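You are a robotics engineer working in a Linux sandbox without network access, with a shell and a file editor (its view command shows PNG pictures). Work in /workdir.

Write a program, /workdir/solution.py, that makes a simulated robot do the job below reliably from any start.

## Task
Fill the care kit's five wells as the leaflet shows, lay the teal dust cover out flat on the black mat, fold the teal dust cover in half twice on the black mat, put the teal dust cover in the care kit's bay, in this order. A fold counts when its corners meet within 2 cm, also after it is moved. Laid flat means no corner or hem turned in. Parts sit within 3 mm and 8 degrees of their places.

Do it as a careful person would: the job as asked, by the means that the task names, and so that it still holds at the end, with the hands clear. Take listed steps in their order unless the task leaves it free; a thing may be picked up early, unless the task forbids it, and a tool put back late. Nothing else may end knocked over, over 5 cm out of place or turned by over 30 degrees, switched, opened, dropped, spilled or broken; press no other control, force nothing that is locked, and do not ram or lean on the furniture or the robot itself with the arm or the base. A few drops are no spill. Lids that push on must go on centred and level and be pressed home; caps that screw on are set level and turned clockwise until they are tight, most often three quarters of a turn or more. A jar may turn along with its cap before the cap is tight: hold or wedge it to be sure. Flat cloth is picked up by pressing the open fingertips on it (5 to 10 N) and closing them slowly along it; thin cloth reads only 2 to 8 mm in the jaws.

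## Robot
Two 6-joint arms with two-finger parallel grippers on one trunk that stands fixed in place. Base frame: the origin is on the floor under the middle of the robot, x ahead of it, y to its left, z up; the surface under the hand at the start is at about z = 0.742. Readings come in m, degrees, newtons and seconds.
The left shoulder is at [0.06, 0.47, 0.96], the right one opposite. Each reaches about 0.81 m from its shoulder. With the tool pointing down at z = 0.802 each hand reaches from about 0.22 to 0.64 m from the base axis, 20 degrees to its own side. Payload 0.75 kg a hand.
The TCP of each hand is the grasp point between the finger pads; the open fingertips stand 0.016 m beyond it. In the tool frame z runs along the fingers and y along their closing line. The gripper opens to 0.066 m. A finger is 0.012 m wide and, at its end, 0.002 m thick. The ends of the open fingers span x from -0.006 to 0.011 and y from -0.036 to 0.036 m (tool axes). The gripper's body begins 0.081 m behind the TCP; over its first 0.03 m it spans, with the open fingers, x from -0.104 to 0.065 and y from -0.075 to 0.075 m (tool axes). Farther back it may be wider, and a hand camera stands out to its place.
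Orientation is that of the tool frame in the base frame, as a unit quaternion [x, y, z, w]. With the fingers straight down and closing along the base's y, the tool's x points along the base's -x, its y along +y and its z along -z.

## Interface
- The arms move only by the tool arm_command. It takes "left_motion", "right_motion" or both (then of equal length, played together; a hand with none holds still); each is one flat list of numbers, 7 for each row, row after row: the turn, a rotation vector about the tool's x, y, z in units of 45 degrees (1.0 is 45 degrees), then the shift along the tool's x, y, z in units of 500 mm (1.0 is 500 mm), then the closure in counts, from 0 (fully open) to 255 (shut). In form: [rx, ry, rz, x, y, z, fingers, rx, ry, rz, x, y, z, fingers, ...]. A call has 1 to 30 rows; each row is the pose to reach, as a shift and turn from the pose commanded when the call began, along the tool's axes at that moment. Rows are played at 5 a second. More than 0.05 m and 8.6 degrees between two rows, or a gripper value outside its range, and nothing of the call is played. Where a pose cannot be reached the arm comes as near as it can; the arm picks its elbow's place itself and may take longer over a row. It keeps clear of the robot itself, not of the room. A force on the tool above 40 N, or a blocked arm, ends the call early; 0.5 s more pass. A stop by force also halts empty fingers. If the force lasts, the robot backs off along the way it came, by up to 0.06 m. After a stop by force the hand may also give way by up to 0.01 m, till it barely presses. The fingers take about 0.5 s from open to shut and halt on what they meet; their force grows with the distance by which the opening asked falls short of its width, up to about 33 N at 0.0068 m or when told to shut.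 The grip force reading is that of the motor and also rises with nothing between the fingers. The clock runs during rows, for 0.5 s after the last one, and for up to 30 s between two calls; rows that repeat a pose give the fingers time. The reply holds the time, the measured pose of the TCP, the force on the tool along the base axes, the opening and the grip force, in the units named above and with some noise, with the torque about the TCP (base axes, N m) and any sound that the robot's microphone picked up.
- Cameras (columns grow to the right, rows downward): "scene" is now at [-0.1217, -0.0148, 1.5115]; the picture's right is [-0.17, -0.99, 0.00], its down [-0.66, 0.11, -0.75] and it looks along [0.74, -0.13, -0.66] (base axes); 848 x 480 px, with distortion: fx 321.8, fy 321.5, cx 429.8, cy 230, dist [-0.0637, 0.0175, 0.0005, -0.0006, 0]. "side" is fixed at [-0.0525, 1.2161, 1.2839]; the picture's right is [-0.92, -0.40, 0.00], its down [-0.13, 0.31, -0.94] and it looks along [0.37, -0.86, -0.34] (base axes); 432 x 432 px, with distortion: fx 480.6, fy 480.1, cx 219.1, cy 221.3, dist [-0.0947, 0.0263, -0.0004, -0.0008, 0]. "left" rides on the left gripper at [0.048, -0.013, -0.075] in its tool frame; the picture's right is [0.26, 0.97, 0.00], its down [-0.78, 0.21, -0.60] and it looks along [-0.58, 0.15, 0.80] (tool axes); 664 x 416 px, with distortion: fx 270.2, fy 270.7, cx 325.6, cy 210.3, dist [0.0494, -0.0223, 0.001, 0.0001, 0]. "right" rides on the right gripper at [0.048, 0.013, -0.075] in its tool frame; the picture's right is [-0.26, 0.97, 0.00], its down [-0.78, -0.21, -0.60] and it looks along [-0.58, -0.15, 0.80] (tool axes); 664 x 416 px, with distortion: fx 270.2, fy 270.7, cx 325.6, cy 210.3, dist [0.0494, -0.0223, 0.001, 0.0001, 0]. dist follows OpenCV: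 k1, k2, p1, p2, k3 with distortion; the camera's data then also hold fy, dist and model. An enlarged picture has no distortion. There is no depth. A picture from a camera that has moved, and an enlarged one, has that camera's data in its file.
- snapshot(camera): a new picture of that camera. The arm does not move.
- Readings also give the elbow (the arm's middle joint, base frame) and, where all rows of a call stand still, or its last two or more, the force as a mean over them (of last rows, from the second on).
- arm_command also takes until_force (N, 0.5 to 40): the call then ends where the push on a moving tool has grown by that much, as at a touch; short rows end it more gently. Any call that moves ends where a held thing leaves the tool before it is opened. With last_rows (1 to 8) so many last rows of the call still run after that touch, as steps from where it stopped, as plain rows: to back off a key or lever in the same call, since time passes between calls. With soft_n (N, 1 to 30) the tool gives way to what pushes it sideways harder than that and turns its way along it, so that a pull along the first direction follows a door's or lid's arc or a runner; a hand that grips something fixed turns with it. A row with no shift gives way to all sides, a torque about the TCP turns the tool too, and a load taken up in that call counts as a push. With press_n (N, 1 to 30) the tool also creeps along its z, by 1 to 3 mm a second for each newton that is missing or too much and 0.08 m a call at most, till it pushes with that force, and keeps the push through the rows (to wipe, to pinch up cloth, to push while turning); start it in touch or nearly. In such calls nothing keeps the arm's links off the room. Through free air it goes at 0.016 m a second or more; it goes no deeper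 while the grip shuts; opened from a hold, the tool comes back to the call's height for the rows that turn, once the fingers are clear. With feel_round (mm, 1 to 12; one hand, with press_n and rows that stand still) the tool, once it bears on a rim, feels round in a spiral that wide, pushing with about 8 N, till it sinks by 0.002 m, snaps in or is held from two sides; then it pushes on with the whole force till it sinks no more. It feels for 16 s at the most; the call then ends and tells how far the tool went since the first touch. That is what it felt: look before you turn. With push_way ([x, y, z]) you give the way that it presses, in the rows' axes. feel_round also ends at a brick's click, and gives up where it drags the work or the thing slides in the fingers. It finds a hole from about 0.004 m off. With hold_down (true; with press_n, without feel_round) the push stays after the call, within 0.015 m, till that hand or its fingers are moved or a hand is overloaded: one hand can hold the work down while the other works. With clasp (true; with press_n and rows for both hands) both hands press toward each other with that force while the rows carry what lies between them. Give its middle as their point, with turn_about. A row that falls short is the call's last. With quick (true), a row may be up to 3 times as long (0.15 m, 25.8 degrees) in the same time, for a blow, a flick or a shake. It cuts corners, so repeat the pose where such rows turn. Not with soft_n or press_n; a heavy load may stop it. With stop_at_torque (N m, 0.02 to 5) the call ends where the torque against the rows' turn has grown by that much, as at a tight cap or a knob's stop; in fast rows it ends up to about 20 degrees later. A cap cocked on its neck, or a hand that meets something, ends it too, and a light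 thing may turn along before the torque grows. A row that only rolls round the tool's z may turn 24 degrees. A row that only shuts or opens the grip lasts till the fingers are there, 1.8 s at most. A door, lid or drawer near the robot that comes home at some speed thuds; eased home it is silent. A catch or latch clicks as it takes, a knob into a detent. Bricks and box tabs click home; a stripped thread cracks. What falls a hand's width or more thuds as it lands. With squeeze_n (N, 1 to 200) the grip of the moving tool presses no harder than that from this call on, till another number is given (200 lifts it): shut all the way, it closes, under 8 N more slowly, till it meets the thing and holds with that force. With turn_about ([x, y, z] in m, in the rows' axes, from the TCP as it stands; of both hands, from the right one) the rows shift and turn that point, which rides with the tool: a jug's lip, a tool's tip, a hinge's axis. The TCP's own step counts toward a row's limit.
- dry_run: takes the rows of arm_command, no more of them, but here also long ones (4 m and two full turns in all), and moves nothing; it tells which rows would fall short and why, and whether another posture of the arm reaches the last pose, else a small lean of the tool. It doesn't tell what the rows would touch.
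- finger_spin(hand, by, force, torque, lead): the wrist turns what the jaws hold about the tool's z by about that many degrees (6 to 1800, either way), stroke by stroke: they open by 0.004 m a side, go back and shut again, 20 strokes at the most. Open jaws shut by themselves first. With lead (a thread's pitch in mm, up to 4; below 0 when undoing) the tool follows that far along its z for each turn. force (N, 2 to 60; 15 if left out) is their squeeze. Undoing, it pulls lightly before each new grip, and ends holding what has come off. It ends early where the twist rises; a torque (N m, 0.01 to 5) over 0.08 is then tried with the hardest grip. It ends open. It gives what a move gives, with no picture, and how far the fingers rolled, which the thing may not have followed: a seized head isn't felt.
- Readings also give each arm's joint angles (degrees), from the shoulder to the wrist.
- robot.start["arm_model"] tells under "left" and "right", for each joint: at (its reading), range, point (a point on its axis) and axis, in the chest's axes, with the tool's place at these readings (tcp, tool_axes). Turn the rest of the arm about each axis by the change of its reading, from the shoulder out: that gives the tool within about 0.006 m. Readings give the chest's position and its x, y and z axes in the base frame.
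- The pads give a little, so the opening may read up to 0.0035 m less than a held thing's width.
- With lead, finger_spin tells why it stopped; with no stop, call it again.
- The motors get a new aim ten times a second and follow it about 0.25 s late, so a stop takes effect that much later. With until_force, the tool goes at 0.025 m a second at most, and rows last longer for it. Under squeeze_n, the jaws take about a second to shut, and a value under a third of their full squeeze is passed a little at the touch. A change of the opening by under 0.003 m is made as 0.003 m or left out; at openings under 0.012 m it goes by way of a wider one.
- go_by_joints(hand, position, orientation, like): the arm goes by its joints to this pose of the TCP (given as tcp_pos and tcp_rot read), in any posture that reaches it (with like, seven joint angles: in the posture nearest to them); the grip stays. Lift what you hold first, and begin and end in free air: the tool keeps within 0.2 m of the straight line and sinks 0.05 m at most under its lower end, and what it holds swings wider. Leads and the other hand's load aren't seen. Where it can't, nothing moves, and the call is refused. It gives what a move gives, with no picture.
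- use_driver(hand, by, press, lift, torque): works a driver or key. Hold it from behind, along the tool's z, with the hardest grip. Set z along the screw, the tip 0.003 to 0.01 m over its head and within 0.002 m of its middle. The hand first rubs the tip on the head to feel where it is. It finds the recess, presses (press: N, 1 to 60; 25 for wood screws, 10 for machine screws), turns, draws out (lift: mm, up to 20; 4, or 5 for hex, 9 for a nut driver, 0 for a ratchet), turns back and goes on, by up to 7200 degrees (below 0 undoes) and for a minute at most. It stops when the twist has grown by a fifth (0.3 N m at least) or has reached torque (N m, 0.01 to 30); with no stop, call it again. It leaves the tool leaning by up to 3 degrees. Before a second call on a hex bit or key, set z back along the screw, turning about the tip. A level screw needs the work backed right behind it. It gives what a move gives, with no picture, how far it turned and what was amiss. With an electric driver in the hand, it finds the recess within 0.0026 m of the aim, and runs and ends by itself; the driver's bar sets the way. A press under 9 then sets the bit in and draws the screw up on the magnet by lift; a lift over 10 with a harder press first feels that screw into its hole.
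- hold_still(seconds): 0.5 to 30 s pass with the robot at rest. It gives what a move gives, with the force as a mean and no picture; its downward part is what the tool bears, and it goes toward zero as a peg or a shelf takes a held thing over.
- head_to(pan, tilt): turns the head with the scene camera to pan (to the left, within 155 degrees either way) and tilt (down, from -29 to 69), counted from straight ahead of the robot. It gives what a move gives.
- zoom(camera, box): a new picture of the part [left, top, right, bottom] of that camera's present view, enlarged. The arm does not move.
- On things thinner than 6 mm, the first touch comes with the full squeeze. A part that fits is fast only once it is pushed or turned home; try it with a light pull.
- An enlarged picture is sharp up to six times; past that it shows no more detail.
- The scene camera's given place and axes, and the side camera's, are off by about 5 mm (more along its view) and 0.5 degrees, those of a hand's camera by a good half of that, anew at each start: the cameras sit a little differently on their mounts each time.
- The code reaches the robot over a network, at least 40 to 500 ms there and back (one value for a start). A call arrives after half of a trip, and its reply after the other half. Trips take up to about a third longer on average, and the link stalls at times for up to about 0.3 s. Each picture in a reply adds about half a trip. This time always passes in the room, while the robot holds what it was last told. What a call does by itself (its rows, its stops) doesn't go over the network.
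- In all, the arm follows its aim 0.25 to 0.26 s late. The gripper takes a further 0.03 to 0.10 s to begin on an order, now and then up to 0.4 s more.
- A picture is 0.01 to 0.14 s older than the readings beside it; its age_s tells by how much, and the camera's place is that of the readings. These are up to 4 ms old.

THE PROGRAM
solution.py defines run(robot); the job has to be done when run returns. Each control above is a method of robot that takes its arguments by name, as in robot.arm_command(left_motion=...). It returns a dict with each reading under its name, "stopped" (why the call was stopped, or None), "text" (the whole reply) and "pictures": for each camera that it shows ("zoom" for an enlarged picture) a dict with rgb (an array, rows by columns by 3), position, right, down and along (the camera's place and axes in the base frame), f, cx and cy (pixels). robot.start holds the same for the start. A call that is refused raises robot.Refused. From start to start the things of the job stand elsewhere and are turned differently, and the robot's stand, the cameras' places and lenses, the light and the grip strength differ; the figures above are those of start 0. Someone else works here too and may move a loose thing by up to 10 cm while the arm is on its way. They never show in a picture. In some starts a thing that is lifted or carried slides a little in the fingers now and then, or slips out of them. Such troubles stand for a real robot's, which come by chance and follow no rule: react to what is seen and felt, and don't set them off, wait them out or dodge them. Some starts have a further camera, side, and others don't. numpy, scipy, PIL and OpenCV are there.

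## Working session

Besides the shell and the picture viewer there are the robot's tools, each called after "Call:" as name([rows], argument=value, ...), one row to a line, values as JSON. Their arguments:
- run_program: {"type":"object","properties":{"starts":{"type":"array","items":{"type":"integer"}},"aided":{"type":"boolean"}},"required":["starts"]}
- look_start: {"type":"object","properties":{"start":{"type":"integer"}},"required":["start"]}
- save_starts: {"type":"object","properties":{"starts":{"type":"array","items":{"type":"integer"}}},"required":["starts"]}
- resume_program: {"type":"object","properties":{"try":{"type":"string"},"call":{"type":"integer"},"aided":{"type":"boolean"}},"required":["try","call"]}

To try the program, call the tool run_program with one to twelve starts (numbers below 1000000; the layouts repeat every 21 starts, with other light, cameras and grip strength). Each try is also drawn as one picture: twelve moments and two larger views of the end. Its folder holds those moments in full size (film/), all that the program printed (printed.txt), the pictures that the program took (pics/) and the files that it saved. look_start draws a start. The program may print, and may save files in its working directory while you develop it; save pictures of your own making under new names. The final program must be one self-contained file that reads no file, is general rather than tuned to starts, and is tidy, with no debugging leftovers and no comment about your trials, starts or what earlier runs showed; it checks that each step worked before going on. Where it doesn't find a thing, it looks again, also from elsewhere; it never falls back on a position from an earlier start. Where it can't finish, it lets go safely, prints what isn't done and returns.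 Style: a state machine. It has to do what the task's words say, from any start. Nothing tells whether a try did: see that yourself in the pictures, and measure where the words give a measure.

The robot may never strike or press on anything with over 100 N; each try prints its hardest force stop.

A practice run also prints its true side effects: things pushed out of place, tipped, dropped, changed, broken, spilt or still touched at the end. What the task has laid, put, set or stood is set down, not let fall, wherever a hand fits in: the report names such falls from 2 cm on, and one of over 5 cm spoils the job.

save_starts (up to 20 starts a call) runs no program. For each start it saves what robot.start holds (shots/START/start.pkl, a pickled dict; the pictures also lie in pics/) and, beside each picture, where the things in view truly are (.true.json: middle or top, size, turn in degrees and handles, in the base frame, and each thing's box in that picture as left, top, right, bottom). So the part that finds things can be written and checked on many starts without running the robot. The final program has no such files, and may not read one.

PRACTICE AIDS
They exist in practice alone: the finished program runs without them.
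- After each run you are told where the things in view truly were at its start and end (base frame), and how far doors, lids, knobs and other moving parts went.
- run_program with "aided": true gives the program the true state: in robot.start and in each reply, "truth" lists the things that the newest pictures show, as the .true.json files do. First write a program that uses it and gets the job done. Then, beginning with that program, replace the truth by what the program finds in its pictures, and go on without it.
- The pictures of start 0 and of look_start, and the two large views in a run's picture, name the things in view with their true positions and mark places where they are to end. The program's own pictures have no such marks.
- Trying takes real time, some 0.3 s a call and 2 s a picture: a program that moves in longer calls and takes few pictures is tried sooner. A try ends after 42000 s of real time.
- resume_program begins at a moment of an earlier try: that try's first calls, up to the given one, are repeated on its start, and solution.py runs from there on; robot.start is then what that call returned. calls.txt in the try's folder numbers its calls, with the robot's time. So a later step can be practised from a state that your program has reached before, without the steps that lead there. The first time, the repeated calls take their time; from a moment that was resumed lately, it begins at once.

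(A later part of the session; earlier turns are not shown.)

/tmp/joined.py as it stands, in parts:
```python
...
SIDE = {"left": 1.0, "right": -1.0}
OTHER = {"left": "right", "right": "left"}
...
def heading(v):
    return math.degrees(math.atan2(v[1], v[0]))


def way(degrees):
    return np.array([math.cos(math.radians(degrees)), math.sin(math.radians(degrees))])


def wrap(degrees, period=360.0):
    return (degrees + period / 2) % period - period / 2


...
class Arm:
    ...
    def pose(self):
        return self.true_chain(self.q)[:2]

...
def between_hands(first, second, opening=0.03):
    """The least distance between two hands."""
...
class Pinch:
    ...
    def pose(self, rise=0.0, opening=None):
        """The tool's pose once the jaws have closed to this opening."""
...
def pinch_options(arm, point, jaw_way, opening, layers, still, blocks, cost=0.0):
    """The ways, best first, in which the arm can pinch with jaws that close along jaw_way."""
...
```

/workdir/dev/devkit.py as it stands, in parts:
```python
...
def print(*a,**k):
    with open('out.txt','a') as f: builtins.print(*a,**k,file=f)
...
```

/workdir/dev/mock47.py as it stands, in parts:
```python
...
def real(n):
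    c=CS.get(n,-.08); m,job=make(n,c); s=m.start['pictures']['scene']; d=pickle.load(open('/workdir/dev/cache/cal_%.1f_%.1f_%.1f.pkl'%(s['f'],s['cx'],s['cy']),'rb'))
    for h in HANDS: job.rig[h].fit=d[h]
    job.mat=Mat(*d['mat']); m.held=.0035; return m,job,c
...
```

```bash
cd /workdir/dev && cat devkit.py hooksx.py exp49.py mock50.py; cat mk.sh
```

```text
# ================= DEV
import pickle, time, os, json, io, glob
np.set_printoptions(precision=4,suppress=True,linewidth=200)
class Spy:
    def __init__(s,robot): s._r=robot; s.start=robot.start; s.Refused=robot.Refused; s.n=0; s.truth=robot.start.get('truth'); s.t=robot.start.get('t',0); s.last=robot.start
    def __getattr__(s,k):
        f=getattr(s._r,k)
        def g(**kw):
            s.n+=1; r=f(**kw)
            if r.get('truth'): s.truth=r['truth']
            if 't' in r: s.t=r['t']; s.last=r
            if r.get('stopped'): print('   [stopped]',s.n,r['stopped'])
            for line in str(r.get('text','')).split('\n'):
                if 'out of reach' in line and k!='dry_run': print('   [reply]',s.n,line[:200])
            for key in r:
                if 'short' in key or 'sound' in key or 'hear' in key: print('   [reply]',s.n,key,r[key])
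            return r
        return g
    def thing(s,n):
        for t in s.truth or []:
            if n in t['name']: return t
LOG=[]
def keep(job,cam,tag,**kw):
    d=dict(cam.__dict__); d.update(tag=tag,n=job.rig.robot.n,truth=job.rig.robot.truth,poses={h:(*job.rig[h].pose,job.rig[h].opening) for h in HANDS},**kw)
    with open('log.pkl','ab') as f: pickle.dump(d,f)
    return cam
def start_key(robot):
    s=robot.start['pictures']['scene']; return '%.1f_%.1f_%.1f'%(s['f'],s['cx'],s['cy'])
def ckpt(job,**kw):
    rig=job.rig; spy=rig.robot; rig.robot=None; head=rig.head
    if head is not None: rig.head=copy.copy(head); rig.head.rgb=None
    with open('ckpt_%d.pkl'%spy.n,'wb') as f: pickle.dump(dict(key=np.r_[spy.t,spy.last['left_tcp_pos'],spy.last['right_tcp_pos']],n=spy.n,blob=dumps(job),kw=kw),f)
    rig.robot=spy; rig.head=head
class _P(pickle.Pickler):
    def persistent_id(s,o):
        if isinstance(o,type) and globals().get(o.__name__) is o and o.__module__==Job.__module__: return o.__name__
class _U(pickle.Unpickler):
    def persistent_load(s,n): return globals()[n]
def dumps(o):
    b=io.BytesIO(); _P(b,protocol=2).dump(o); return b.getvalue()
def loads(b): return _U(io.BytesIO(b)).load()
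def resumed(robot):
    st=robot.start; key=np.r_[st['t'],st['left_tcp_pos'],st['right_tcp_pos']]; best=None
    for fn in glob.glob('/workdir/runs/*/ckpt_*.pkl'):
        d=pickle.load(open(fn,'rb')); e=abs(d['key']-key)@np.r_[.01,np.ones(6)]
        if best is None or e<best[0]: best=e,fn,d
    print('resumed from',best[:2]); job=loads(best[2]['blob']); spy=Spy(robot); spy.n=best[2]['n']; job.rig.robot=spy; job.rig.note(dict(st,stopped=None)); job.kw=best[2]['kw']
    return spy,job,job.rig
def use_cal(job,fn):
    d=pickle.load(open(fn,'rb')); rig=job.rig
    for h in HANDS: rig[h].fit=d[h]
    job.mat=Mat(*d['mat']); rig.head_turn,rig.head_shift=d['head']; rig.look('scene')
def quick_setup(robot):
    if robot.start['t']>0: return resumed(robot)
    spy=Spy(robot); job=Job(spy); rig=job.rig; fn='/workdir/dev/cache/cal_%s.pkl'%start_key(robot)
    job.survey()
    if os.path.exists(fn): use_cal(job,fn)
    else:
        job.calibrate(); d={h:rig[h].fit for h in HANDS}; d['mat']=(job.mat.centre,job.mat.turn); d['head']=(rig.head_turn,rig.head_shift)
        pickle.dump(d,open('cal_%s.pkl'%start_key(robot),'wb'))
    return spy,job,rig
def dev_blocks(job):
    c=job.mat.centre; job.kit=Kit([.3285,c[1]-.395],0)
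    return [job.kit.block]+[block_of(ITEMS[k],job.kit.seat(k)) for k in range(5)]+(find_leaflet(job.rig.head,job.mat) or [Block(c+[.33,0.03],.85,half=(.1,.25)),Block(c+[.37,0.03],1.01,half=(.08,.25))])
def gaps(job,tag):
    t=job.rig.robot.thing('cover')
    if t is None: return print(tag,'no truth')
    C=np.array(t['own_corners']); D=length(C[:,None]-C[None]); P=length(C[:,None,:2]-C[None,:,:2])
    print('G %-9s n%d t%.0f top %.3f rel %s max %.0f plan %.0f sides %s w %s'%(tag,job.rig.robot.n,job.rig.robot.t,t['top_z'],np.round((C-np.r_[C[:,:2].mean(0),MAT_Z])*1e3).astype(int).tolist(),D.max()*1e3,P.max()*1e3,np.round(length(C-np.roll(C,-1,0))*1e3).astype(int),[round(job.rig[h].opening*1e3,1) for h in HANDS]))
def mine(job):
    """true corners in the program's frame"""
    C=own(job.rig.robot); c=job.mat.centre[1]; c=min((.12,.07,-.08,-.18),key=lambda v:abs(v-c)); return np.c_[job.mat.place(C[:,:2]-[.48,c]),C[:,2]]
def frame(job,tag,origin=None,bay=False):
    if job.rig.robot.thing('cover') is None or job.along is None or tag in('ridge','hanging'): return
    C=mine(job); F=np.array([job.along,job.out]) if not(bay or tag=='laid') else np.array([[0,1],[-SIDE[job.turner],0]])
    o=C[:,:2].mean(0) if origin is None else origin[:2]; R=np.c_[(C[:,:2]-o)@F.T,C[:,2]-MAT_Z]*1e3
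    if tag=='strip':
        i=int(np.argmin(C[:,0])); job.order=[i,i^1,3-(i^1),3-i]
    R=R[getattr(job,'order',[0,1,2,3])]; print('F %-8s'%tag,R.round().astype(int).tolist(),'w',[round(job.rig[h].opening*1e3,1) for h in HANDS])
def own(spy): return np.array(spy.thing('cover')['own_corners'])
def status(rig,h,goal=None,tag=''):
    a=rig[h]; p,R=a.pose
    print('%s n%d t%.1f %s tip'%(tag,rig.robot.n,rig.robot.t,h[0]),a.tip,'' if goal is None else 'err %s %s dq %s'%(((p-goal[0])*1e3).round(1),np.degrees(rotvec(R@goal[1].T)).round(1),np.degrees(a.q-a.solve(*goal,a.q)).round(2)),'F',a.force,'w',a.opening,lean(rig,h))

import builtins
def print(*a,**k):
    with open('out.txt','a') as f: builtins.print(*a,**k,file=f)
def cover(spy):
    t=spy.thing('cover')
    return None if t is None else 'open %.2f top %.3f corners %s'%(t['lies_open'],t['top_z'],t['own_corners'])
_send=Rig.send
def _logged_send(self,tracks,**o):
    ok=_send(self,tracks,**o)
    with open('joints.pkl','ab') as f:
        pickle.dump(dict(n=self.robot.n,ok=ok,moved=list(tracks),**{h:(self[h].aim.copy(),self[h].q.copy(),self[h].force,np.array(self.robot.last[h+'_torque']),self[h].adrift,self[h].jacobian(*[self[h].chain(self[h].q)[i] for i in (0,2,3)]),self[h].load(*[self[h].chain(self[h].q)[i] for i in (0,2,3)])) for h in HANDS}),f)
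    return ok
Rig.send=_logged_send
def variant(tag):
    for k in range(100):
        try: os.mkdir('/workdir/dev/cache/var_%s_%d'%(tag,k)); return k
        except FileExistsError: pass
def lean(rig,h): R=rig[h].pose[1]; return 'bank %.2f tilt %.2f'%(np.degrees(np.arcsin(R[2,1])),np.degrees(np.arcsin(R[2,0])))
def corners_txt(spy):
    t=spy.thing('cover')
    if t is None: return None
    C=np.array(t['own_corners']); return 'open %.2f top %.3f %s sides %s diag %s'%(t['lies_open'],t['top_z'],C.tolist(),length(C-np.roll(C,-1,0)).round(3),length(C[:2]-C[2:]).round(3))
PICS={'hover':False,'down':False,'lift':True}
def item_truth(spy,k):
    t=spy.thing(('tub','bottle','tap tube','gun','vial')[k] if k else 'grease tub'); return t and (t['centre'],t['tilt'])
def in_hand(job):
    t=item_truth(job.rig.robot,job.number); l=job.load
    return t and 'true-believed %s tilt %s believed %.1f'%(((np.array(t[0])-middle_of(l.item,l.place))*1e3).round(0),t[1],np.degrees(np.arccos(min(1,l.place.axis[2]))))
def hook(kind,*a):
    if kind=='kit': job,cam,sh=a; keep(job,cam,'kit'); print('  kit',job.kit.centre,round(job.kit.turn,2),sh.round(2),'true bay',(job.rig.robot.thing('bay') or {}).get('top'))
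    elif kind=='left': keep(a[0],a[1],'left')
    elif kind=='seated' and (length(a[2])>.004 or a[3]<.38): job,k,d,sh=a; print('  seated?',k,(d*1e3).round(1),round(sh,2),item_truth(job.rig.robot,k))
    elif kind=='found':
        job,k,f=a
        if job.places[k].axis[2]<.99 or max(x[0] for x in f)<1.5: print('  found',k,[round(x[0],2) for x in f],job.places[k],item_truth(job.rig.robot,k))
    elif kind=='plan': v=a[0].move; print('  PLAN',a[0].number,v.name,'packs' if v.packs else v.goal,'lean %.0f az %.0f > %.0f'%(np.degrees(np.arccos(min(1,-v.take[2,2]))),azimuth_of(v.take),azimuth_of(v.put)))
    elif kind=='grasp': job,cam,p,q,sh=a; keep(job,cam,'grasp%d%s'%(job.number,job.move.name[0])); print('  hover shift',((q.foot-p.foot)*1e3).round(1),'share %.2f'%sh,q.axis,item_truth(job.rig.robot,job.number))
    elif kind=='at': job,pose=a; print('  at err',((job.load.arm.pose[0]-pose[0])*1e3).round(1),'hold',job.load.foot,job.load.axis)
    elif kind=='over': job,cam=a; keep(job,cam,'over%d%s'%(job.number,job.move.name[0]),load=tuple(job.load.place)); print('  over w %.4f'%job.load.arm.opening,in_hand(job))
    elif kind=='review': l,m,f,sw=a; print('  review match %.2f slide %.1f swing %d'%(m,(f-l.foot)@l.axis*1e3,sw))
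    elif kind in('held','home'):
        job=a[0]; cam=a[1]; keep(job,cam,'%s%d%s'%(kind,job.number,job.move.name[0]),load=tuple(job.load.place)); print('  ',kind,in_hand(job))
    elif kind=='astray': rig,h,q=a; print('  ASTRAY',h,np.degrees(rig[h].q-q).round(1))
    elif kind=='wells': job,k,sh=a; print('  wells',((k.seat(job.number).foot-job.kit.seat(job.number).foot)*1e3).round(1),round(k.turn-job.kit.turn,2),sh.round(2))
    elif kind=='lowered': job,p=a; l=job.load; print('  lowered %.3f err'%p.foot[2],((l.place.foot-p.foot)*1e3).round(1),'tilt',np.degrees(l.place.axis[:2]).round(1),'F',l.arm.force,'w',l.arm.opening)
    elif kind=='felt': print('  FELT',in_hand(a[0]))
    elif kind in('hover','down','shut','lift'):
        rig,P=a
        for h,p in P.items():
            if kind=='hover': print('  PINCH',h,'cost %.2f'%p.cost,p.point,'w %.3f az %.0f tilt %.0f'%(p.opening,p.azimuth,p.tilt),p.layers,p.still)
            else: status(rig,h,None,'  '+kind+' off %s'%((rig[h].pose[0]-p.pose(.035*(kind=='lift'),None if kind=='down' else 0)[0])*1e3).round(1))
            if PICS.get(kind): keep(JOB,rig.look(h),kind+h[0])
    elif kind=='open':
        rig,P=a; print('  opened',corners_txt(rig.robot))
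        for h in P: keep(JOB,rig.look(h),kind+h[0])
    elif kind=='see':
        job,cam,tag=a; keep(job,cam,tag); print('SEE',tag,job.rig.robot.n,corners_txt(job.rig.robot),'area',job.cloth and round(job.cloth.area,4))
        if tag in('strip','rough','packet'): gaps(job,tag); print('   rect',job.cloth.rectangle())
    elif kind=='stage': gaps(a[0],a[1]); frame(a[0],a[1])
    elif kind=='note': print('  ',*a)
    elif kind=='eye':
        job,h,tag=a; keep(job,job.rig.look(h),tag,along=job.along,out=job.out,turner=h,mat=(job.mat.centre,job.mat.turn)); frame(job,tag,job.rig[h].tip)
    elif kind=='both':
        job,h,tag=a; tip=job.rig[h].tip; kw=dict(along=job.along,out=job.out,tail=job.tail,turner=h,mat=(job.mat.centre,job.mat.turn))
        keep(job,job.rig.enlarge(np.array([tip+[dx,dy,dz] for dx in(-.08,.08) for dy in(-.1,.1) for dz in(-.02,.03)])),tag+'H',**kw)
        keep(job,job.rig.look(h),tag,**kw); frame(job,tag,tip)
    elif kind=='corner':
        job,cam,tag,near,c=a; keep(job,cam,tag); F=np.array([job.along,job.out]); print('  corner',tag,'-guess',((c-near)@F.T*1e3).round()); frame(job,tag,c)
    elif kind=='stack':
        job,tag=a; C=mine(job); c=C.mean(0); frame(job,tag,None,tag=='bay')
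        if length(C-c).max()<.06:
            keep(job,job.rig.enlarge(at(c[:2]+[[-.08,-.1],[.06,.1],[-.08,.1],[.06,-.1]],MAT_Z)),'stack'+tag)
            if tag=='bay':
                travel(job.rig,{'right':leaned(job.rig['right'],at(c[:2]+[.035,-.03],MAT_Z+.075),attitude(-45))},job.blocks,FULL_OPENING); keep(job,job.rig.look('right'),'close'); job.park()
    elif kind=='jib':
        job,O,ex,ey=a; F=np.array([at(ex,0),at(unit(ey),0),UP]); O=at(O,MAT_Z)
        print('  JIB tip',(F@(job.rig['right'].tip-O)*1e3).round().astype(int),'corners',((own(job.rig.robot)-O)@F.T*1e3).round().astype(int).tolist())
    elif kind=='half':
        job=a[0]; m=(job.rig['left'].tip+job.rig['right'].tip)/2; keep(job,job.rig.enlarge(np.array([m+[dx,dy,dz] for dx in(-.17,.15) for dy in(-.27,.27) for dz in(0,-.1)])),'half'); gaps(job,'half')
    elif kind=='ridge':
        gaps(a[0],'ridge')
    elif kind=='hanging' and not PICS.get('hanging'): gaps(a[0],'hanging')
    elif kind=='hanging':
        job=a[0]; m=(job.rig['left'].tip+job.rig['right'].tip)/2; d=job.rig['left'].tip-m; d=d+unit(d)*.04; keep(job,job.rig.enlarge(np.array([m+d+[0,0,.02],m-d+[0,0,.02],m+d+[-.02,0,-.19],m-d+[-.02,0,-.19]])),'hanging'); gaps(job,'hanging')
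    elif kind=='hung':
        job=a[0]; y=job.mat.centre[1]; keep(job,job.rig.enlarge(np.array([[.205,y-.28,1.02],[.205,y+.28,1.02],[.205,y,.72]])),'hung'); print('HUNG',corners_txt(job.rig.robot),[job.rig[h].opening for h in HANDS])
    elif kind=='laid':
        job=a[0]; C=mine(job); print('LAID',[(np.round((C[np.argmin(length(C-job.rig[h].tip))]-job.rig[h].tip)*[1,SIDE[h],1]*1e3).tolist(),round(job.rig[h].opening*1e3,1)) for h in HANDS])
    elif kind=='folded':
        job,goals=a
        for h in goals: status(job.rig,h,None,'  folded goal %s'%goals[h]); keep(job,job.rig.look(h),'folded'+h[0])
        print('  ',corners_txt(job.rig.robot))
    elif kind=='bay':
        job=a[0]; x,y=job.kit.bay; keep(job,job.rig.enlarge(at([[x-.25,y-.16],[x-.25,y+.16],[x+.2,y-.16],[x+.2,y+.16]],MAT_Z)),'bay'); print('BAY',corners_txt(job.rig.robot)); gaps(job,'bay')
ITEM_STATES=('next_item','search','plan_item','grasp','deliver','set_down','insert','recover_item')
def drive(job,state,limit,until=()):
    global JOB; JOB=job; spy=job.rig.robot; import traceback; fails=0
    while state and spy.t<limit and state not in until:
        print('== STATE',state,spy.n,'t %.0f'%spy.t); ckpt(job,state=state)
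        try: state=getattr(job,state)()
        except Trouble as e:
            print('SLIP' if isinstance(e,Slip) else 'TROUBLE',e); fails+=1
            state=None if state.startswith('recover') or fails>9 else 'recover_item' if state in ITEM_STATES else 'recover'
        except Exception: print(traceback.format_exc()); break
    print('== END',state,spy.n,spy.t); ckpt(job,state=state); return state
def clear_items(job):
    rig=job.rig; arm=rig['left']; c=job.mat.centre[1]; P=[]
    for k in range(5):
        t=item_truth(rig.robot,k)
        if t and t[0][1]<c+.42: P.append((np.array(t[0][:2]),ITEMS[k].radius))
    path=[]
    for p,r in sorted(P,key=lambda e:-e[0][1]):
        w=ITEMS[0].radius; a=p-[0,r+.018]; b=np.array([np.clip(p[0],.33,.66),c+.45])
        path+=[leaned(arm,at(s,z),attitude(-90,0),.58) for s,z in((a,.87),(a,.752),(b,.752),(b-[0,.02],.87))]
    if not path: return
    try:
        travel(rig,{'left':path[0]},job.blocks,.006)
        for i in range(0,len(path),4):
            if not rig.move({'left':path[i:i+4]},.22): rig.move({'left':[lifted(arm,arm.pose,.9)]})
    except Trouble as e: print('clear',e)
    job.park()
_hook=hook
def hook(*a):
    try: hook1(*a)
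    except Trouble as e: print('hook',e)
    except Exception:
        import traceback; print(traceback.format_exc())
def seen(job): return job.rig.robot.thing('cover') is not None
def four(job,origin=None,F=None):
    """top near, bottom near, top far, bottom far in the strip's frame"""
    C=mine(job)[job.order]; F=np.array([job.along,job.out]) if F is None else F; o=C[:,:2].mean(0) if origin is None else origin[:2]
    return (np.c_[(C[:,:2]-o)@F.T,C[:,2]-MAT_Z]*1e3).round().astype(int)
def ws(job): return [round(job.rig[h].opening*1e3,1) for h in (OTHER[job.turner],job.turner)]
def ctx(job): return dict(along=job.along,out=job.out,tail=job.tail,turner=job.turner,mat=(job.mat.centre,job.mat.turn),C=mine(job)[job.order] if seen(job) and hasattr(job,'order') else None)
def hook1(kind,*a):
    job=JOB; rig=job.rig
    if kind=='flat':
        C=mine(job); o=[int(np.argmax(C[:,:2]@v)) for v in ((-1,1),(1,1),(1,-1),(-1,-1))]
        job.order=[o[3],o[2],o[0],o[1]] if job.turner=='left' else [o[0],o[1],o[3],o[2]]
        print('F flat z',((C[job.order,2]-MAT_Z)*1e3).round().astype(int),'sides',(length(C[o]-np.roll(C[o],-1,0))*1e3).round().astype(int))
    elif kind=='ridge':
        _,tag,P=a; m=(rig['left'].tip+rig['right'].tip)/2
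        keep(job,rig.enlarge(np.array([m+[dx,dy,dz] for dx in(-.17,.17) for dy in(-.26,.26) for dz in(0,MAT_Z-m[2])])),tag,**ctx(job))
        C=mine(job)[job.order]; T=[rig[h].tip for h in (OTHER[job.turner],job.turner)]; e=unit((T[1]-T[0])[:2]); n=normal_of(e); n=n*np.sign(n[0])
        print('F %-6s'%tag,'across',[round((C[i,:2]-T[i//2][:2])@n*1e3) for i in range(4)],'along',[round((C[i,:2]-T[i//2][:2])@e*1e3) for i in range(4)],'z',((C[:,2]-MAT_Z)*1e3).round().astype(int),ws(job),[(P[h].tilt) for h in (OTHER[job.turner],job.turner)])
    elif kind=='pairs':
        tag=a[1]
        if tag=='strip': keep(job,rig.enlarge(at([[.2,-.2],[.2,.2],[.72,-.3],[.72,.3]]*np.array([1,.7])+[0,.1*SIDE[job.turner]],MAT_Z)),'strip',**ctx(job))
        else: rig.look('scene')
        R=four(job); print('F %-7s near'%tag,R[0]-R[1],'far',R[2]-R[3],'z',R[:,2],ws(job))
    elif kind=='corner':
        _,cam,tag,near,c=a; keep(job,cam,tag,corner=c,**ctx(job)); print('F %-7s'%tag,four(job,c).tolist(),'-guess',((c-near)@np.array([job.along,job.out]).T*1e3).round())
    elif kind=='eye':
        _,h,tag=a; keep(job,rig.look(h),tag,**ctx(job)); E=job.mat.centre[0]-TABLE_EDGE; s=SIDE[h]; a=rig[h]; low=a.tip-a.pose[1][:,1]*np.sign(a.pose[1][2,1])*a.opening/2
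        if tag=='eye': job.y0=low[1]-s*.055
        T=lambda p:[round((E-p[0])*1e3),round((p[1]-job.y0)*s*1e3),round((p[2]-MAT_Z)*1e3)]; C=mine(job)[job.order]
        print('F %-7s'%tag,'s,y,z top',T(C[0]),'bottom',T(C[1]),'finger',T(low),ws(job))
    elif kind=='both':
        _,h,tag=a; tip=rig[h].tip
        if tag=='top': pts=np.array([t+[dx,dy,dz] for t in(tip,rig[OTHER[h]].tip) for dx in(-.05,.05) for dy in(-.06,.06) for dz in(-.12,.02)])
        else: pts=np.array([tip+[dx,dy,dz] for dx in(-.08,.08) for dy in(-.1,.1) for dz in(-.02,.03)])
        keep(job,rig.enlarge(pts),tag+'H',**ctx(job)); keep(job,rig.look(h),tag,**ctx(job)); print('F %-7s'%tag,four(job,tip).tolist(),ws(job))
    elif kind=='stack':
        tag=a[1]
        if tag=='laid': keep(job,rig.look('right'),'laid')
        C=mine(job); c=C.mean(0); F=None if tag=='mat' else np.array([[0,1],[-SIDE[job.turner],0]]); gap=length(C[:,None]-C[None]).max()
        print('F %-7s'%tag,four(job,None,F).tolist(),'GAP %.0f'%(gap*1e3),'' if tag=='mat' else 'from bay %s'%((c[:2]-job.kit.bay)*1e3).round())
        if gap<.08 and tag!='laid':
            keep(job,rig.enlarge(at(c[:2]+[[-.07,-.09],[.05,.09],[-.07,.09],[.05,-.09]],MAT_Z)),'stack'+tag,**ctx(job))
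            h=job.turner if tag=='mat' else 'right'; out=unit(job.along+job.out) if tag=='mat' else unit(np.array([-SIDE[job.turner],1.]))
            if tag=='mat': 
                travel(rig,{h:upright(rig[h],at(c[:2]+.02*out,MAT_Z+.07),heading(-out))},job.blocks,FULL_OPENING,.85); keep(job,rig.look(h),'close',**ctx(job)); job.park()
    elif kind=='stroke':
        _,S,tag=a
        for n,s in S.items():
            if tag=='down': print('  STROKE',n,s.corner,'out %.0f az %.0f tilt %d steep %.0f'%(heading(s.out),s.azimuth,s.tilt,np.degrees(s.steepest)))
            if tag=='shut': keep(job,rig.look(n),'scoop'); print('    shut tip',((rig[n].tip-at(s.pin,MAT_Z))*1e3).round(1),'w %.1f'%(rig[n].opening*1e3),four(job).tolist())
    elif kind=='see':
        _,cam,tag=a; keep(job,cam,tag,**ctx(job)); print('SEE',tag,rig.robot.n,corners_txt(rig.robot),'area',job.cloth and round(job.cloth.area,4))
        if tag=='packet': print('   rect',job.cloth.rectangle())
    else: _hook(kind,*a)
_flat=Job.lies_flat
Job.lies_flat=lambda self,cloth,slack: cloth.area>.975*CLOTH.prod() and (_flat(self,cloth,.022) or self.ironed)
def run(robot):
    global JOB,REACH_UNDER,OVERHANG,DRAPE
    spy,job,rig=quick_setup(robot); JOB=job; PICS.clear()
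    G=((.033,((.055,.023,.02),(.055,.023,-.02),(0,.023,-.02),(0,.014,-.005),(0,.003,.002))),
       (.037,((.055,.022,.02),(.055,.022,-.026),(0,.022,-.026),(0,.019,-.014),(0,.016,-.007))))
    D=(DRAPE,((.225,.16),(.215,.143),(.185,.127),(.14,.105),(.09,.072),(.049,.034),(.03,.014),(.02,.01),(0,.008)))
    k=variant('r99'); job.blocks=dev_blocks(job); clear_items(job); limit=spy.t+560; state='inspect'
    while spy.t<limit and state:
        (OVERHANG,REACH_UNDER),DRAPE=G[k%2],D[k//2%2]; print('F CYCLE grip',k%2,'drape',k//2%2); k+=1
        if drive(job,state,limit+60,('fold_once',))!='fold_once': return
        state=drive(job,'fold_once',limit+250,('recover','inspect'))
        if state is None:
            job.tail=mine(job)[:,:2].mean(0); state='unfold'
from mock47 import *
for n in (0,6,1,3,4,7,2):
    m,job,c=real(n); x,y=job.mat.centre; rig=job.rig; far='left' if y>0 else 'right'
    for dy in (0,.02):
        yy=y-np.sign(y)*dy; out=[]
        for name,px in ((OTHER[far],x-.165+.024),(far,x+.135-.026)):
            r=[]
            for off in (0,10,-10,20,-20,30,-30):
                P=list(itertools.islice(pinch_options(rig[name],np.array([px,yy]),90+off,.052,(1,1),0,job.blocks),1))
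                if P: r.append((off,round(P[0].azimuth),P[0].tilt,round(rig[name].stretch(*P[0].pose()),3)))
            out.append(r[:2])
        print(n,c,dy,out)
#!/bin/sh
cd /workdir/dev; cat p[0-8]*.py devkit.py "$@" > ../solution.py; python3 -m py_compile ../solution.py && echo built
python3 names.py
```

```bash
cd /workdir
cd dev && cat mock47.py && sed -n 1,139p p4_plan.py
```

```text
from mock import *
G=off.__dict__
Rig.enlarge=lambda *a:None; Rig.look=lambda *a:None; Rig.allows=lambda s,n,p: heading(s[n].true_chain(p[-1])[1][:,2])*SIDE[n]<-105
Job.see_corner=lambda self,near,*a: near+(.006*self.out+.01*self.along if a[1]=='tail' else 0); Job.see_kit=lambda s:None
G['print']=lambda *a,**k:None
CS={0:.12,6:.12,8:.12,9:.12,13:.12,15:.12,17:.12,19:.12,1:.07,2:-.18}
def real(n):
    c=CS.get(n,-.08); m,job=make(n,c); s=m.start['pictures']['scene']; d=pickle.load(open('/workdir/dev/cache/cal_%.1f_%.1f_%.1f.pkl'%(s['f'],s['cx'],s['cy']),'rb'))
    for h in HANDS: job.rig[h].fit=d[h]
    job.mat=Mat(*d['mat']); m.held=.0035; return m,job,c
def report(m,job,k0):
    T=m.trace[k0:] or [m.q]; P=[{h:job.rig[h].true_chain(r[h])[:2] for h in HANDS} for r in T]
    g=min(hand_gap(p[h],.03,job.blocks[1:]) for p in P[::2] for h in HANDS); b=min(between_hands(*p.values(),0.) for p in P)
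    return 't%.0f g%.0f b%.0f '%(m.t,g*1e3,b*1e3)+' '.join('%s str %.3f q5 %.2f ln %.0f'%(h[0],max(job.rig[h].stretch(*p[h]) for p in P),min(abs(r[h][4]) for r in T),np.degrees(np.arccos(-max(p[h][1][2,2] for p in P)))) for h in HANDS)
if __name__=='__main__':
  exec(sys.argv[2],G)
  for n in eval(sys.argv[1]):
    m,job,c=real(n); print('=====',n,c,job.mat.centre); x,y=job.mat.centre
    job.cloth=find_cloth(top_camera(rect(x-.165,x+.135,y-.215,y+.225),c)); state=sys.argv[3] if len(sys.argv)>3 else 'fold_once'
    def see(tag):
        if tag=='inspect': return job.cloth
        t,e,n=job.tail,job.along,job.out; return find_cloth(top_camera(np.array([t,t-.22*e,t-.22*e-.15*n,t-.15*n]),c))
    job.see_cloth=see
    while state:
        try:
            k0=len(m.trace); s0=state; state=getattr(job,state)()
            if s0 not in('inspect','take_corner'): print('  ',s0,report(m,job,k0))
        except Trouble as e: print('  ',s0,'TROUBLE',e); break
        except Exception: traceback.print_exc(limit=-4); break

# ---------------------------------------------------------------- keeping clear of things

def box_points(low, high, step=0.025):
    """Points on the faces of a box."""
    axes = [np.linspace(a, b, max(2, round((b - a) / step) + 1)) for a, b in zip(low, high)]
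    points = np.stack(np.meshgrid(*axes), -1).reshape(-1, 3)
    return points[(np.isclose(points, low) | np.isclose(points, high)).any(1)]


HAND_BOXES = np.array([[[-0.104, -0.075, -0.13], [0.065, 0.075, -0.081]],  # gripper body
                       [[0.034, -0.028, -0.09], [0.063, 0.028, -0.06]],  # hand camera
                       [[-0.04, -0.04, -0.24], [0.04, 0.04, -0.13]]])  # wrist
BODY_POINTS = np.vstack([box_points(*box) for box in HAND_BOXES])


def finger_points(opening):
    depth = np.array([0.0, 0.008, 0.018, 0.03, 0.045, 0.06, 0.08])
    return np.vstack([np.c_[TIP[0] + sx * (0.006 + 0.2 * depth),
                            sy * (opening / 2 + outer * (0.003 + 0.4 * depth)), TIP[2] - depth]
                      for sx in (-1, 0, 1) for sy in (-1, 1) for outer in (0, 1)])


class Block:
    """Something that stands on the table: a rounded rectangle in plan, up to a height."""

    def __init__(self, centre, top, radius=0.0, half=(0.0, 0.0), turn=0.0):
        self.centre, self.top, self.radius, self.half = np.array(centre[:2], float), top, radius, np.array(half, float)
        self.axes = np.array([way(turn), way(turn + 90)])

    def aside(self, xy):
        """Distance in plan."""
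        return length(np.maximum(abs((xy[..., :2] - self.centre) @ self.axes.T) - self.half, 0)) - self.radius

    def gap(self, points):
        aside, above = self.aside(points), points[..., 2] - self.top
        return np.hypot(np.maximum(aside, 0), np.maximum(above, 0)) + np.minimum(np.maximum(aside, above), 0)


class Heap(Block):
    """Crumpled cloth, within its silhouette."""

    def __init__(self, outline):
        super().__init__(outline.centre, MAT_Z + 0.075)
        self.outline = outline

    def aside(self, xy):
        return np.maximum(-self.outline.inside(xy), length(xy[..., :2] - self.centre) - 0.25)


def least_gap(blocks, points):
    return min((float(block.gap(points).min()) for block in blocks), default=1.0)


def hand_gap(pose, opening, blocks):
    """The least distance from the hand to the blocks, and from all of it but the fingers to the mat."""
    body = pose[0] + BODY_POINTS @ pose[1].T
    fingers = pose[0] + finger_points(opening) @ pose[1].T
    return min(body[:, 2].min() - MAT_Z, least_gap(blocks, np.vstack([body, fingers])))


def forearm_gap(arm, q, blocks):
    points = arm.true_chain(q)[2]
    line = np.linspace(points[2], points[4], 8)
    return min(line[:, 2].min() - MAT_Z, least_gap(blocks, line)) - 0.045


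def between_hands(first, second, opening=0.03):
    """The least distance between two hands."""
    if length(first[0] - second[0]) > 0.55:
        return 0.1
    gaps = []
    for one, two in ((first, second), (second, first)):
        local = (one[0] + np.vstack([BODY_POINTS, finger_points(opening)]) @ one[1].T - two[0]) @ two[1]
        for low, high in HAND_BOXES:
            gaps.append(length(np.maximum(np.maximum(low - local, local - high), 0)).min())
    return min(min(gaps), length(first[0] - second[0]) - opening - 0.02)


def leaned(arm, tip, axes, stretch=0.575):
    """The pose with the fingers' ends at tip, its axes swung away from the shoulder just enough to reach there."""
    pivot = at(-normal_of(way(arm.bearing(tip))), 0.0)
    poses = [tip_pose(tip, rot(pivot * math.radians(swing)) @ axes) for swing in range(0, 112, 2)]
    stretches = np.array([arm.stretch(*pose) for pose in poses])
    return poses[int(np.argmax(stretches <= max(stretch, stretches.min())))]


def lifted(arm, pose, z):
    """The pose, raised to at least this height of the fingers' ends."""
    tip = pose[0] + pose[1] @ TIP
    return leaned(arm, at(tip, z), pose[1], max(0.585, arm.stretch(*pose))) if tip[2] < z else pose


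def route(rig, goals, blocks, floors, load=None):
    """Postures that take hands up, across at the lowest clear one of these heights, and down to their goal poses.

    load holds the points, in the tool's frame, of what a hand carries.
    """
    best = None
    for floor in floors:
        try:
            rise = rig.trace({name: [lifted(rig[name], rig[name].pose, floor)] for name in goals}, 0.2, 38)
            above = {name: rig[name].posture(*lifted(rig[name], goal, floor)) for name, goal in goals.items()}
            if any(q is None for q in above.values()):
                continue
            descent = rig.trace({name: [goal] for name, goal in goals.items()}, 0.18, 38, above)
        except Trouble:
            continue
        rows = 1 + int(max(np.max(abs(above[name] - rise[name][-1]) / np.radians([4.5, 5, 7, 8, 8, 8])) for name in goals))
        across = {name: np.linspace(rise[name][-1], above[name], rows + 1) for name in goals}
        gap = 1.0
        for k in range(rows + 1):
            poses = {name: rig[name].true_chain(across[name][k] if name in goals else rig[name].q)[:2] for name in HANDS}
            gap = min([gap, between_hands(*poses.values())] + [hand_gap(poses[name], 0.05, blocks) for name in goals])
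            for name in goals if load is not None else ():
                points = poses[name][0] + load @ poses[name][1].T
                gap = min(gap, least_gap(blocks, points), points[:, 2].min() - MAT_Z)
        if best is None or gap > best[0]:
            best = gap, {name: rise[name][:-1] + list(across[name]) + descent[name][1:] for name in goals}
        if gap > 0.018:
            break
    if best is None or best[0] < 0.005:
        raise Trouble("there is no clear way for the hand")
    return best[1]


def travel(rig, goals, blocks, opening=None, floor=0.9):
    """Takes empty hands up, across and down to their goal poses."""
    for _ in range(3):
        for name in goals:
            arm = rig[name]
            if arm.adrift:
                tip = at(arm.tip, max(arm.tip[2], floor))
                rig.move({name: [leaned(arm, tip, arm.pose[1])]})
                rig.jump(name, arm.q)
        postures = route(rig, goals, blocks, (floor, floor + 0.07, floor + 0.15))
        if rig.follow(postures, opening):
            return rig.arrive(postures)
    raise Trouble(f"the hand was stopped on its way: {rig.stopped}")
```

```bash
cd /workdir/dev && sed -n 150,330p p2_arm.py; grep -n "def attitude" -A8 p1_base.py p2_arm.py; grep -n "def tip_pose" -A4 p*.py; grep -n "def park" -A16 p8a_items.py
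```

```text
def counts(opening):
    return float(np.clip(255 * (1 - opening / FULL_OPENING), 0, 255))


class Rig:
    """The robot's controls, in true coordinates and with the joints' sag and friction made up for."""

    def __init__(self, robot):
        self.robot = robot
        self.arms = {name: Arm(name, robot.start) for name in HANDS}
        self.stopped = None
        self.head_turn, self.head_shift = np.eye(3), np.zeros(3)
        self.head = None

    def __getitem__(self, name):
        return self.arms[name]

    def note(self, reply):
        for arm in self.arms.values():
            arm.read(reply)
        self.stopped = reply["stopped"] or ("out of reach" if "out of reach" in reply.get("text", "") else None)
        return reply

    def wait(self, seconds):
        self.note(self.robot.hold_still(seconds=seconds))

    def jump(self, name, q):
        """Goes to a posture by the joints, in free air; after it the arm's aim is known exactly."""
        arm = self[name]
        aim = q - arm.play(q)[0]
        pos, axes = arm.chain(aim)[:2]
        like = np.insert(np.degrees(aim), 2, 0.0)
        self.note(self.robot.go_by_joints(hand=name, position=pos.tolist(), like=like.tolist(),
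                                          orientation=Rotation.from_matrix(axes).as_quat().tolist()))
        arm.aim, arm.adrift = aim, False

    def arrive(self, postures):
        """Checks, in free air, that the hands have come to the ends of these tracks, and sets them right if not."""
        for name, track in postures.items():
            arm, limit = self[name], self[name].play(track[-1])[1] + 0.028
            if (abs(arm.q - track[-1]) > limit).any():
                hook("astray", self, name, track[-1])
                self.jump(name, track[-1])
                if (abs(arm.q - track[-1]) > 1.5 * limit).any():
                    raise Trouble(f"the {name} hand is held up on its way")

    def motion(self, name, rows):
        """Rows of joint aims and a grip, in the form that the robot takes."""
        origin, frame = self[name].chain(self[name].aim)[:2]
        poses = [self[name].chain(row)[:2] for row in rows]
        return np.ravel([np.r_[np.degrees(rotvec(frame.T @ axes)) / 45, (pos - origin) @ frame / 0.5, row[6]]
                         for (pos, axes), row in zip(poses, rows)]).tolist()

    def allows(self, name, postures):
        """True unless the robot would hold the arm back on this track, for the sake of its own body."""
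        rows = self.aims(name, postures)
        rows = rows[::-math.ceil(len(rows) / 30)][::-1]
        return "fall short" not in self.robot.dry_run(**{name + "_motion": self.motion(name, rows)})["text"]

    def send(self, tracks, **options):
        """Plays rows of joint aims and a grip, one list for each hand. False if the robot stopped early."""
        rows = {name: [np.r_[self[name].aim, self[name].grip]] for name in tracks}
        for k in range(len(next(iter(tracks.values())))):
            parts = 1
            for name, track in tracks.items():
                before, after = self[name].chain(rows[name][-1]), self[name].chain(track[k])
                turn = math.degrees(length(rotvec(before[1].T @ after[1])))
                parts = max(parts, math.ceil(length(after[0] - before[0]) / 0.048), math.ceil(turn / 8.3))
            for name, track in tracks.items():
                rows[name] += list(np.linspace(rows[name][-1], track[k], parts + 1)[1:])
        total = len(next(iter(rows.values()))) - 1
        size = math.ceil(total / math.ceil(total / 30))
        for first in range(1, total + 1, size):
            motions = {name + "_motion": self.motion(name, track[first:first + size]) for name, track in rows.items()}
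            self.note(self.robot.arm_command(**motions, **options))
            for name, track in rows.items():
                arm, last = self[name], track[first:first + size][-1]
                arm.aim, arm.grip = last[:6], last[6]
                if self.stopped:
                    arm.aim, arm.adrift = arm.q - arm.play(arm.q)[0], True
            if self.stopped:
                return False
        return True

    def trace(self, paths, speed, spin, begin=None):
        """Joint readings, row by row, that take each hand along its path of poses; the hands keep in step."""
        postures = {name: [begin[name] if begin else self[name].q] for name in paths}
        now = {name: self[name].true_chain(postures[name][0])[:2] for name in paths}
        legs = len(next(iter(paths.values())))
        spans = []
        for leg in range(legs):
            span = 1e-6
            for name, path in paths.items():
                start, goal = path[leg - 1] if leg else now[name], path[leg]
                span = max(span, length(goal[0] - start[0]) / speed,
                           math.degrees(length(rotvec(start[1].T @ goal[1]))) / spin)
            spans.append(span)
        times = np.r_[0, np.cumsum(spans)]
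        for moment in np.linspace(0, times[-1], max(1, math.ceil(times[-1] / 0.2)) + 1)[1:]:
            leg = min(int(np.searchsorted(times, moment)) - 1, legs - 1)
            for name, path in paths.items():
                pose = blend(path[leg - 1] if leg else now[name], path[leg], (moment - times[leg]) / spans[leg])
                q = self[name].solve(*pose, postures[name][-1])
                if q is None:
                    raise Trouble(f"the {name} hand cannot reach {np.round(pose[0], 3)}")
                postures[name].append(q)
        return postures

    def aims(self, name, postures, opening=None):
        """Rows that lead each joint by as much as it will trail."""
        arm, rows = self[name], []
        grips = np.linspace(arm.grip, arm.grip if opening is None else counts(opening), len(postures))[1:]
        for before, q, closure in zip(postures, postures[1:], grips):
            sag, trail = arm.play(q)
            rows.append(np.r_[q - sag + trail * np.clip((q - before) / 0.0008, -1, 1), closure])
        return rows

    def move(self, paths, speed=0.18, spin=36.0, opening=None, **options):
        """Takes hands along straight legs through the given true poses. False if the robot stopped early."""
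        return self.follow(self.trace(paths, speed, spin), opening, **options)

    def follow(self, postures, opening=None, **options):
        openings = opening if isinstance(opening, dict) else dict.fromkeys(postures, opening)
        return self.send({name: self.aims(name, track, openings[name]) for name, track in postures.items()}, **options)

    def creep(self, name, goal, rows=1):
        """Rows to a near goal that lead each joint by as much as it trails now, if it goes on the same way."""
        arm = self[name]
        q = arm.solve(*goal, arm.q)
        if q is None:
            raise Trouble(f"the {name} hand cannot reach {np.round(goal[0], 3)}")
        sag, trail = arm.play(arm.q)
        error = q - arm.q
        lead = (arm.aim + sag - arm.q) * np.sign(error)
        lead = np.where(lead > 0.5 * trail, np.minimum(lead, 2 * trail), 0.85 * trail) * np.sign(error)
        return [np.r_[np.where(abs(error) > 0.0006, step - arm.play(step)[0] + lead, arm.aim), arm.grip]
                for step in np.linspace(arm.q, q, rows + 1)[1:]]

    def settle(self, goals, within=0.0008, tries=4):
        """Works off what is left between the hands and their goals, in free air."""
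        for _ in range(tries):
            tracks = {name: self.creep(name, (pos, axes)) for name, (pos, axes) in goals.items()
                      if length(self[name].pose[0] - pos) > within or length(rotvec(self[name].pose[1].T @ axes)) > 0.012}
            if not tracks or not self.send(tracks):
                return

    def jaws(self, names, opening, rows=1, **options):
        """Changes the opening over so many rows while the arms hold their aims."""
        tracks = {name: [np.r_[self[name].aim, closure]
                         for closure in np.linspace(self[name].grip, counts(opening), rows + 1)[1:]] for name in names}
        return self.send(tracks, **options)

    def turn_head(self, pan, tilt):
        self.note(self.robot.head_to(pan=pan, tilt=tilt))
        self.wait(0.5)

    def _true_camera(self, name, picture):
        camera = Camera(picture)
        if name == "scene":
            return camera.placed(camera.axes @ self.head_turn, camera.pos + camera.axes @ self.head_shift)
        arm = self[name]
        camera.mount = arm.read_axes.T @ camera.axes, (camera.pos - arm.read_pos) @ arm.read_axes
        camera.q, camera.opening = arm.q, arm.opening
        camera.axes, camera.pos = arm.camera_pose(arm.q, camera.mount)
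        return camera

    def look(self, name):
        camera = self._true_camera(name, self.robot.snapshot(camera=name)["pictures"][name])
        if name == "scene":
            self.head = camera
        return camera

    def enlarge(self, points, margin=6):
        """An enlarged picture from the head camera that holds all these points."""
        pixels = self.head.pixel(points)
        low = np.clip(pixels.min(0) - margin, 0, self.head.size - 21)
        high = np.clip(pixels.max(0) + margin, low + 20, self.head.size - 1)
        reply = self.robot.zoom(camera="scene", box=[int(v) for v in (*low, *high)])
        return self._true_camera("scene", reply["pictures"]["zoom"])

p1_base.py:78:def attitude(azimuth, tilt=0.0, bank=0.0):
p1_base.py-79-    """Tool axes: fingers down, swung by tilt toward the azimuth and by bank to its left; jaws close across it."""
p1_base.py-80-    a, t, b = np.radians([azimuth, tilt, bank])
p1_base.py-81-    return rot([0, 0, a]) @ rot([b, 0, 0]) @ rot([0, -t, 0]) @ np.diag([-1.0, 1.0, -1.0])
p1_base.py-82-
p1_base.py-83-
p1_base.py-84-class Camera:
p1_base.py-85-    """One picture, with its lens and pose."""
p1_base.py-86-
p2_arm.py:141:def tip_pose(tip, axes):
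p2_arm.py-142-    """The tool pose that puts the fingers' ends at tip."""
p2_arm.py-143-    return np.asarray(tip, float) - axes @ TIP, axes
p2_arm.py-144-
p2_arm.py-145-
78:    def park(self, names=HANDS):
79-        if self.resting(names):
80-            travel(self.rig, self.resting(names), self.blocks)
81-
82-    # ------------------------------------------------------------ filling the wells
83-
84-    def on_table(self, point):
85-        x, y = self.mat.local(point)
86-        return -0.24 < x < 0.42 and abs(y) < 0.7 and all(block.aside(np.asarray(point)) > 0 for block in self.leaflet)
87-
88-    def base_at(self, point):
89-        """The height of what would bear a thing here; None off the table."""
90-        if not self.on_table(point):
91-            return None
92-        if self.kit.block.aside(point) < 0:
93-            return FLOOR_Z if (point[:2] - self.kit.centre) @ self.kit.axes[0] > 0.035 else WELL_Z + 0.002
94-        return MAT_Z if (abs(self.mat.local(point)) < MAT_HALF).all() else TABLE_Z
```

```bash
cd /workdir/dev && cat > mock51.py <<'E'
from mock47 import *
for n in (4,0,1,2):
    m,job,c=real(n); x,y=job.mat.centre; rig=job.rig; far='left' if y>0 else 'right'; near=OTHER[far]; s=SIDE[far]; print('==',n,c)
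    for th in (0,15,30):
      out=way(180+s*th)
      for ys in (.06,.08,.10,.12):
        row=[]
        for xo in (.46,.48,.50,.52):
            O=np.array([xo,s*ys]); H=O+.138*out; best=None
            PO=list(itertools.islice(pinch_options(rig[far],O,heading(out)+90,.052,(1,1),0,job.blocks),6))
            PH=list(itertools.islice(pinch_options(rig[near],H,heading(out)+90,.052,(1,1),0,job.blocks),10))
            for a,b in sorted(itertools.product(PO,PH),key=lambda p:p[0].cost+p[1].cost):
                g=between_hands(a.pose(),b.pose(),.052)
                if g>.008: best=(round(wrap(a.azimuth)),a.tilt,round(wrap(b.azimuth)),b.tilt,round(g*1e3)); break
            row.append(best)
        print(th,ys,row)
E
timeout 500 python3 mock51.py
```

```text
== 4 -0.08
0 0.06 [(0, 0, 0, 20, 9), (0, 10, 0, 34, 19), (0, 20, 0, 34, 12), (0, 20, 0, 34, 12)]
0 0.08 [(0, 0, 0, 20, 9), (0, 0, 0, 20, 9), (0, 10, 0, 34, 19), None]
0 0.1 [None, None, None, None]
0 0.12 [None, None, None, None]
15 0.06 [(-15, 0, -15, 20, 9), (-15, 10, -15, 34, 19), (-15, 20, -15, 34, 12), (-15, 20, -15, 34, 12)]
15 0.08 [(-15, 0, -15, 20, 9), (-15, 0, -15, 20, 9), (-15, 10, -15, 34, 19), (-15, 20, -15, 34, 12)]
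15 0.1 [(-15, 0, -15, 20, 9), (-15, 0, -15, 20, 9), (-15, 0, -15, 20, 9), (-15, 10, -15, 34, 19)]
15 0.12 [(-15, 0, -15, 20, 9), (-15, 0, -15, 20, 9), (-15, 0, -15, 28, 27), (-15, 10, -15, 34, 19)]
30 0.06 [(-30, 0, -30, 20, 9), (-30, 10, -30, 34, 19), None, None]
30 0.08 [(-30, 0, -30, 20, 9), (-30, 0, -30, 20, 9), (-30, 10, -30, 34, 19), (150, -20, -30, 40, 13)]
30 0.1 [(-30, 0, -30, 20, 9), (-30, 0, -30, 20, 9), (-30, 0, -30, 20, 9), (-30, 20, -30, 34, 12)]
30 0.12 [(-30, 0, -30, 20, 9), (-30, 0, -30, 20, 9), (-30, 0, -30, 20, 9), (-30, 0, -30, 20, 9)]
== 0 0.12
0 0.06 [(0, 0, 0, 20, 9), (0, 10, 0, 34, 19), (0, 20, 0, 34, 12), (0, 20, 0, 34, 12)]
0 0.08 [(0, 0, 0, 20, 9), (0, 0, 0, 20, 9), (0, 10, 0, 34, 19), (0, 20, 0, 40, 25)]
0 0.1 [None, None, None, None]
0 0.12 [None, None, None, None]
15 0.06 [(15, 0, 15, 20, 9), (15, 10, 15, 34, 19), (15, 20, 15, 34, 12), (15, 20, 15, 34, 12)]
15 0.08 [(15, 0, 15, 20, 9), (15, 0, 15, 20, 9), (15, 10, 15, 34, 19), (15, 20, 15, 34, 12)]
15 0.1 [(15, 0, 15, 20, 9), (15, 0, 15, 20, 9), (15, 0, 15, 20, 9), (15, 10, 15, 34, 19)]
15 0.12 [(15, 0, 15, 20, 9), (15, 0, 15, 20, 9), (15, 0, 15, 28, 27), (15, 10, 15, 34, 19)]
30 0.06 [(30, 0, 30, 20, 9), (30, 0, 30, 20, 9), (30, 20, 30, 34, 12), None]
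30 0.08 [(30, 0, 30, 20, 9), (30, 0, 30, 20, 9), (30, 10, 30, 34, 19), (30, 20, 30, 34, 12)]
30 0.1 [(30, 0, 30, 20, 9), (30, 0, 30, 20, 9), (30, 0, 30, 20, 9), (30, 20, 30, 34, 12)]
30 0.12 [(30, 0, 30, 20, 9), (30, 0, 30, 20, 9), (30, 0, 30, 20, 9), (30, 0, 30, 20, 9)]
== 1 0.07
0 0.06 [(0, 0, 0, 20, 9), (0, 10, 0, 34, 19), (0, 20, 0, 34, 12), (0, 20, 0, 34, 12)]
0 0.08 [(0, 0, 0, 20, 9), (0, 10, 0, 34, 19), (0, 10, 0, 34, 19), None]
0 0.1 [None, None, None, None]
0 0.12 [None, None, None, None]
15 0.06 [(15, 0, 15, 20, 9), (15, 10, 15, 34, 19), (15, 20, 15, 34, 12), (15, 20, 15, 34, 12)]
15 0.08 [(15, 0, 15, 20, 9), (15, 0, 15, 20, 9), (15, 10, 15, 34, 19), (15, 20, 15, 34, 12)]
15 0.1 [(15, 0, 15, 20, 9), (15, 0, 15, 20, 9), (15, 0, 15, 20, 9), (15, 10, 15, 34, 19)]
15 0.12 [(15, 0, 15, 20, 9), (15, 0, 15, 28, 27), (15, 0, 15, 28, 27), (15, 10, 15, 34, 19)]
30 0.06 [(30, 0, 30, 20, 9), (30, 10, 30, 34, 19), None, None]
30 0.08 [(30, 0, 30, 20, 9), (30, 0, 30, 20, 9), (30, 20, 30, 34, 12), None]
30 0.1 [(30, 0, 30, 20, 9), (30, 0, 30, 20, 9), (30, 0, 30, 20, 9), (30, 20, 30, 34, 12)]
30 0.12 [(30, 0, 30, 20, 9), (30, 0, 30, 20, 9), (30, 0, 30, 20, 9), (30, 0, 30, 20, 9)]
== 2 -0.18
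0 0.06 [(0, 0, 0, 20, 9), (0, 10, 0, 34, 19), (0, 20, 0, 34, 12), (0, 20, 0, 34, 12)]
0 0.08 [(0, 0, 0, 20, 9), (0, 10, 0, 34, 19), None, None]
0 0.1 [None, None, None, None]
0 0.12 [None, None, None, None]
15 0.06 [(-15, 0, -15, 20, 9), (-15, 10, -15, 34, 19), (-15, 20, -15, 34, 12), (-15, 20, -15, 34, 12)]
15 0.08 [(-15, 0, -15, 20, 9), (-15, 0, -15, 20, 9), (-15, 10, -15, 34, 19), (-15, 20, -15, 34, 12)]
15 0.1 [(-15, 0, -15, 20, 9), (-15, 0, -15, 20, 9), (-15, 0, -15, 20, 9), (-15, 10, -15, 34, 19)]
15 0.12 [(-15, 0, -15, 20, 9), (-15, 0, -15, 28, 27), (-15, 0, -15, 34, 42), (-15, 10, -15, 34, 19)]
30 0.06 [(-30, 0, -30, 20, 9), (-30, 10, -30, 34, 19), None, None]
30 0.08 [(-30, 0, -30, 20, 9), (-30, 0, -30, 20, 9), (-30, 20, -30, 34, 12), (-30, 28, 150, -40, 18)]
30 0.1 [(-30, 0, -30, 20, 9), (-30, 0, -30, 20, 9), (-30, 0, -30, 20, 9), (-30, 20, -30, 34, 12)]
30 0.12 [(-30, 0, -30, 20, 9), (-30, 0, -30, 20, 9), (-30, 0, -30, 20, 9), (-30, 0, -30, 20, 9)]
```

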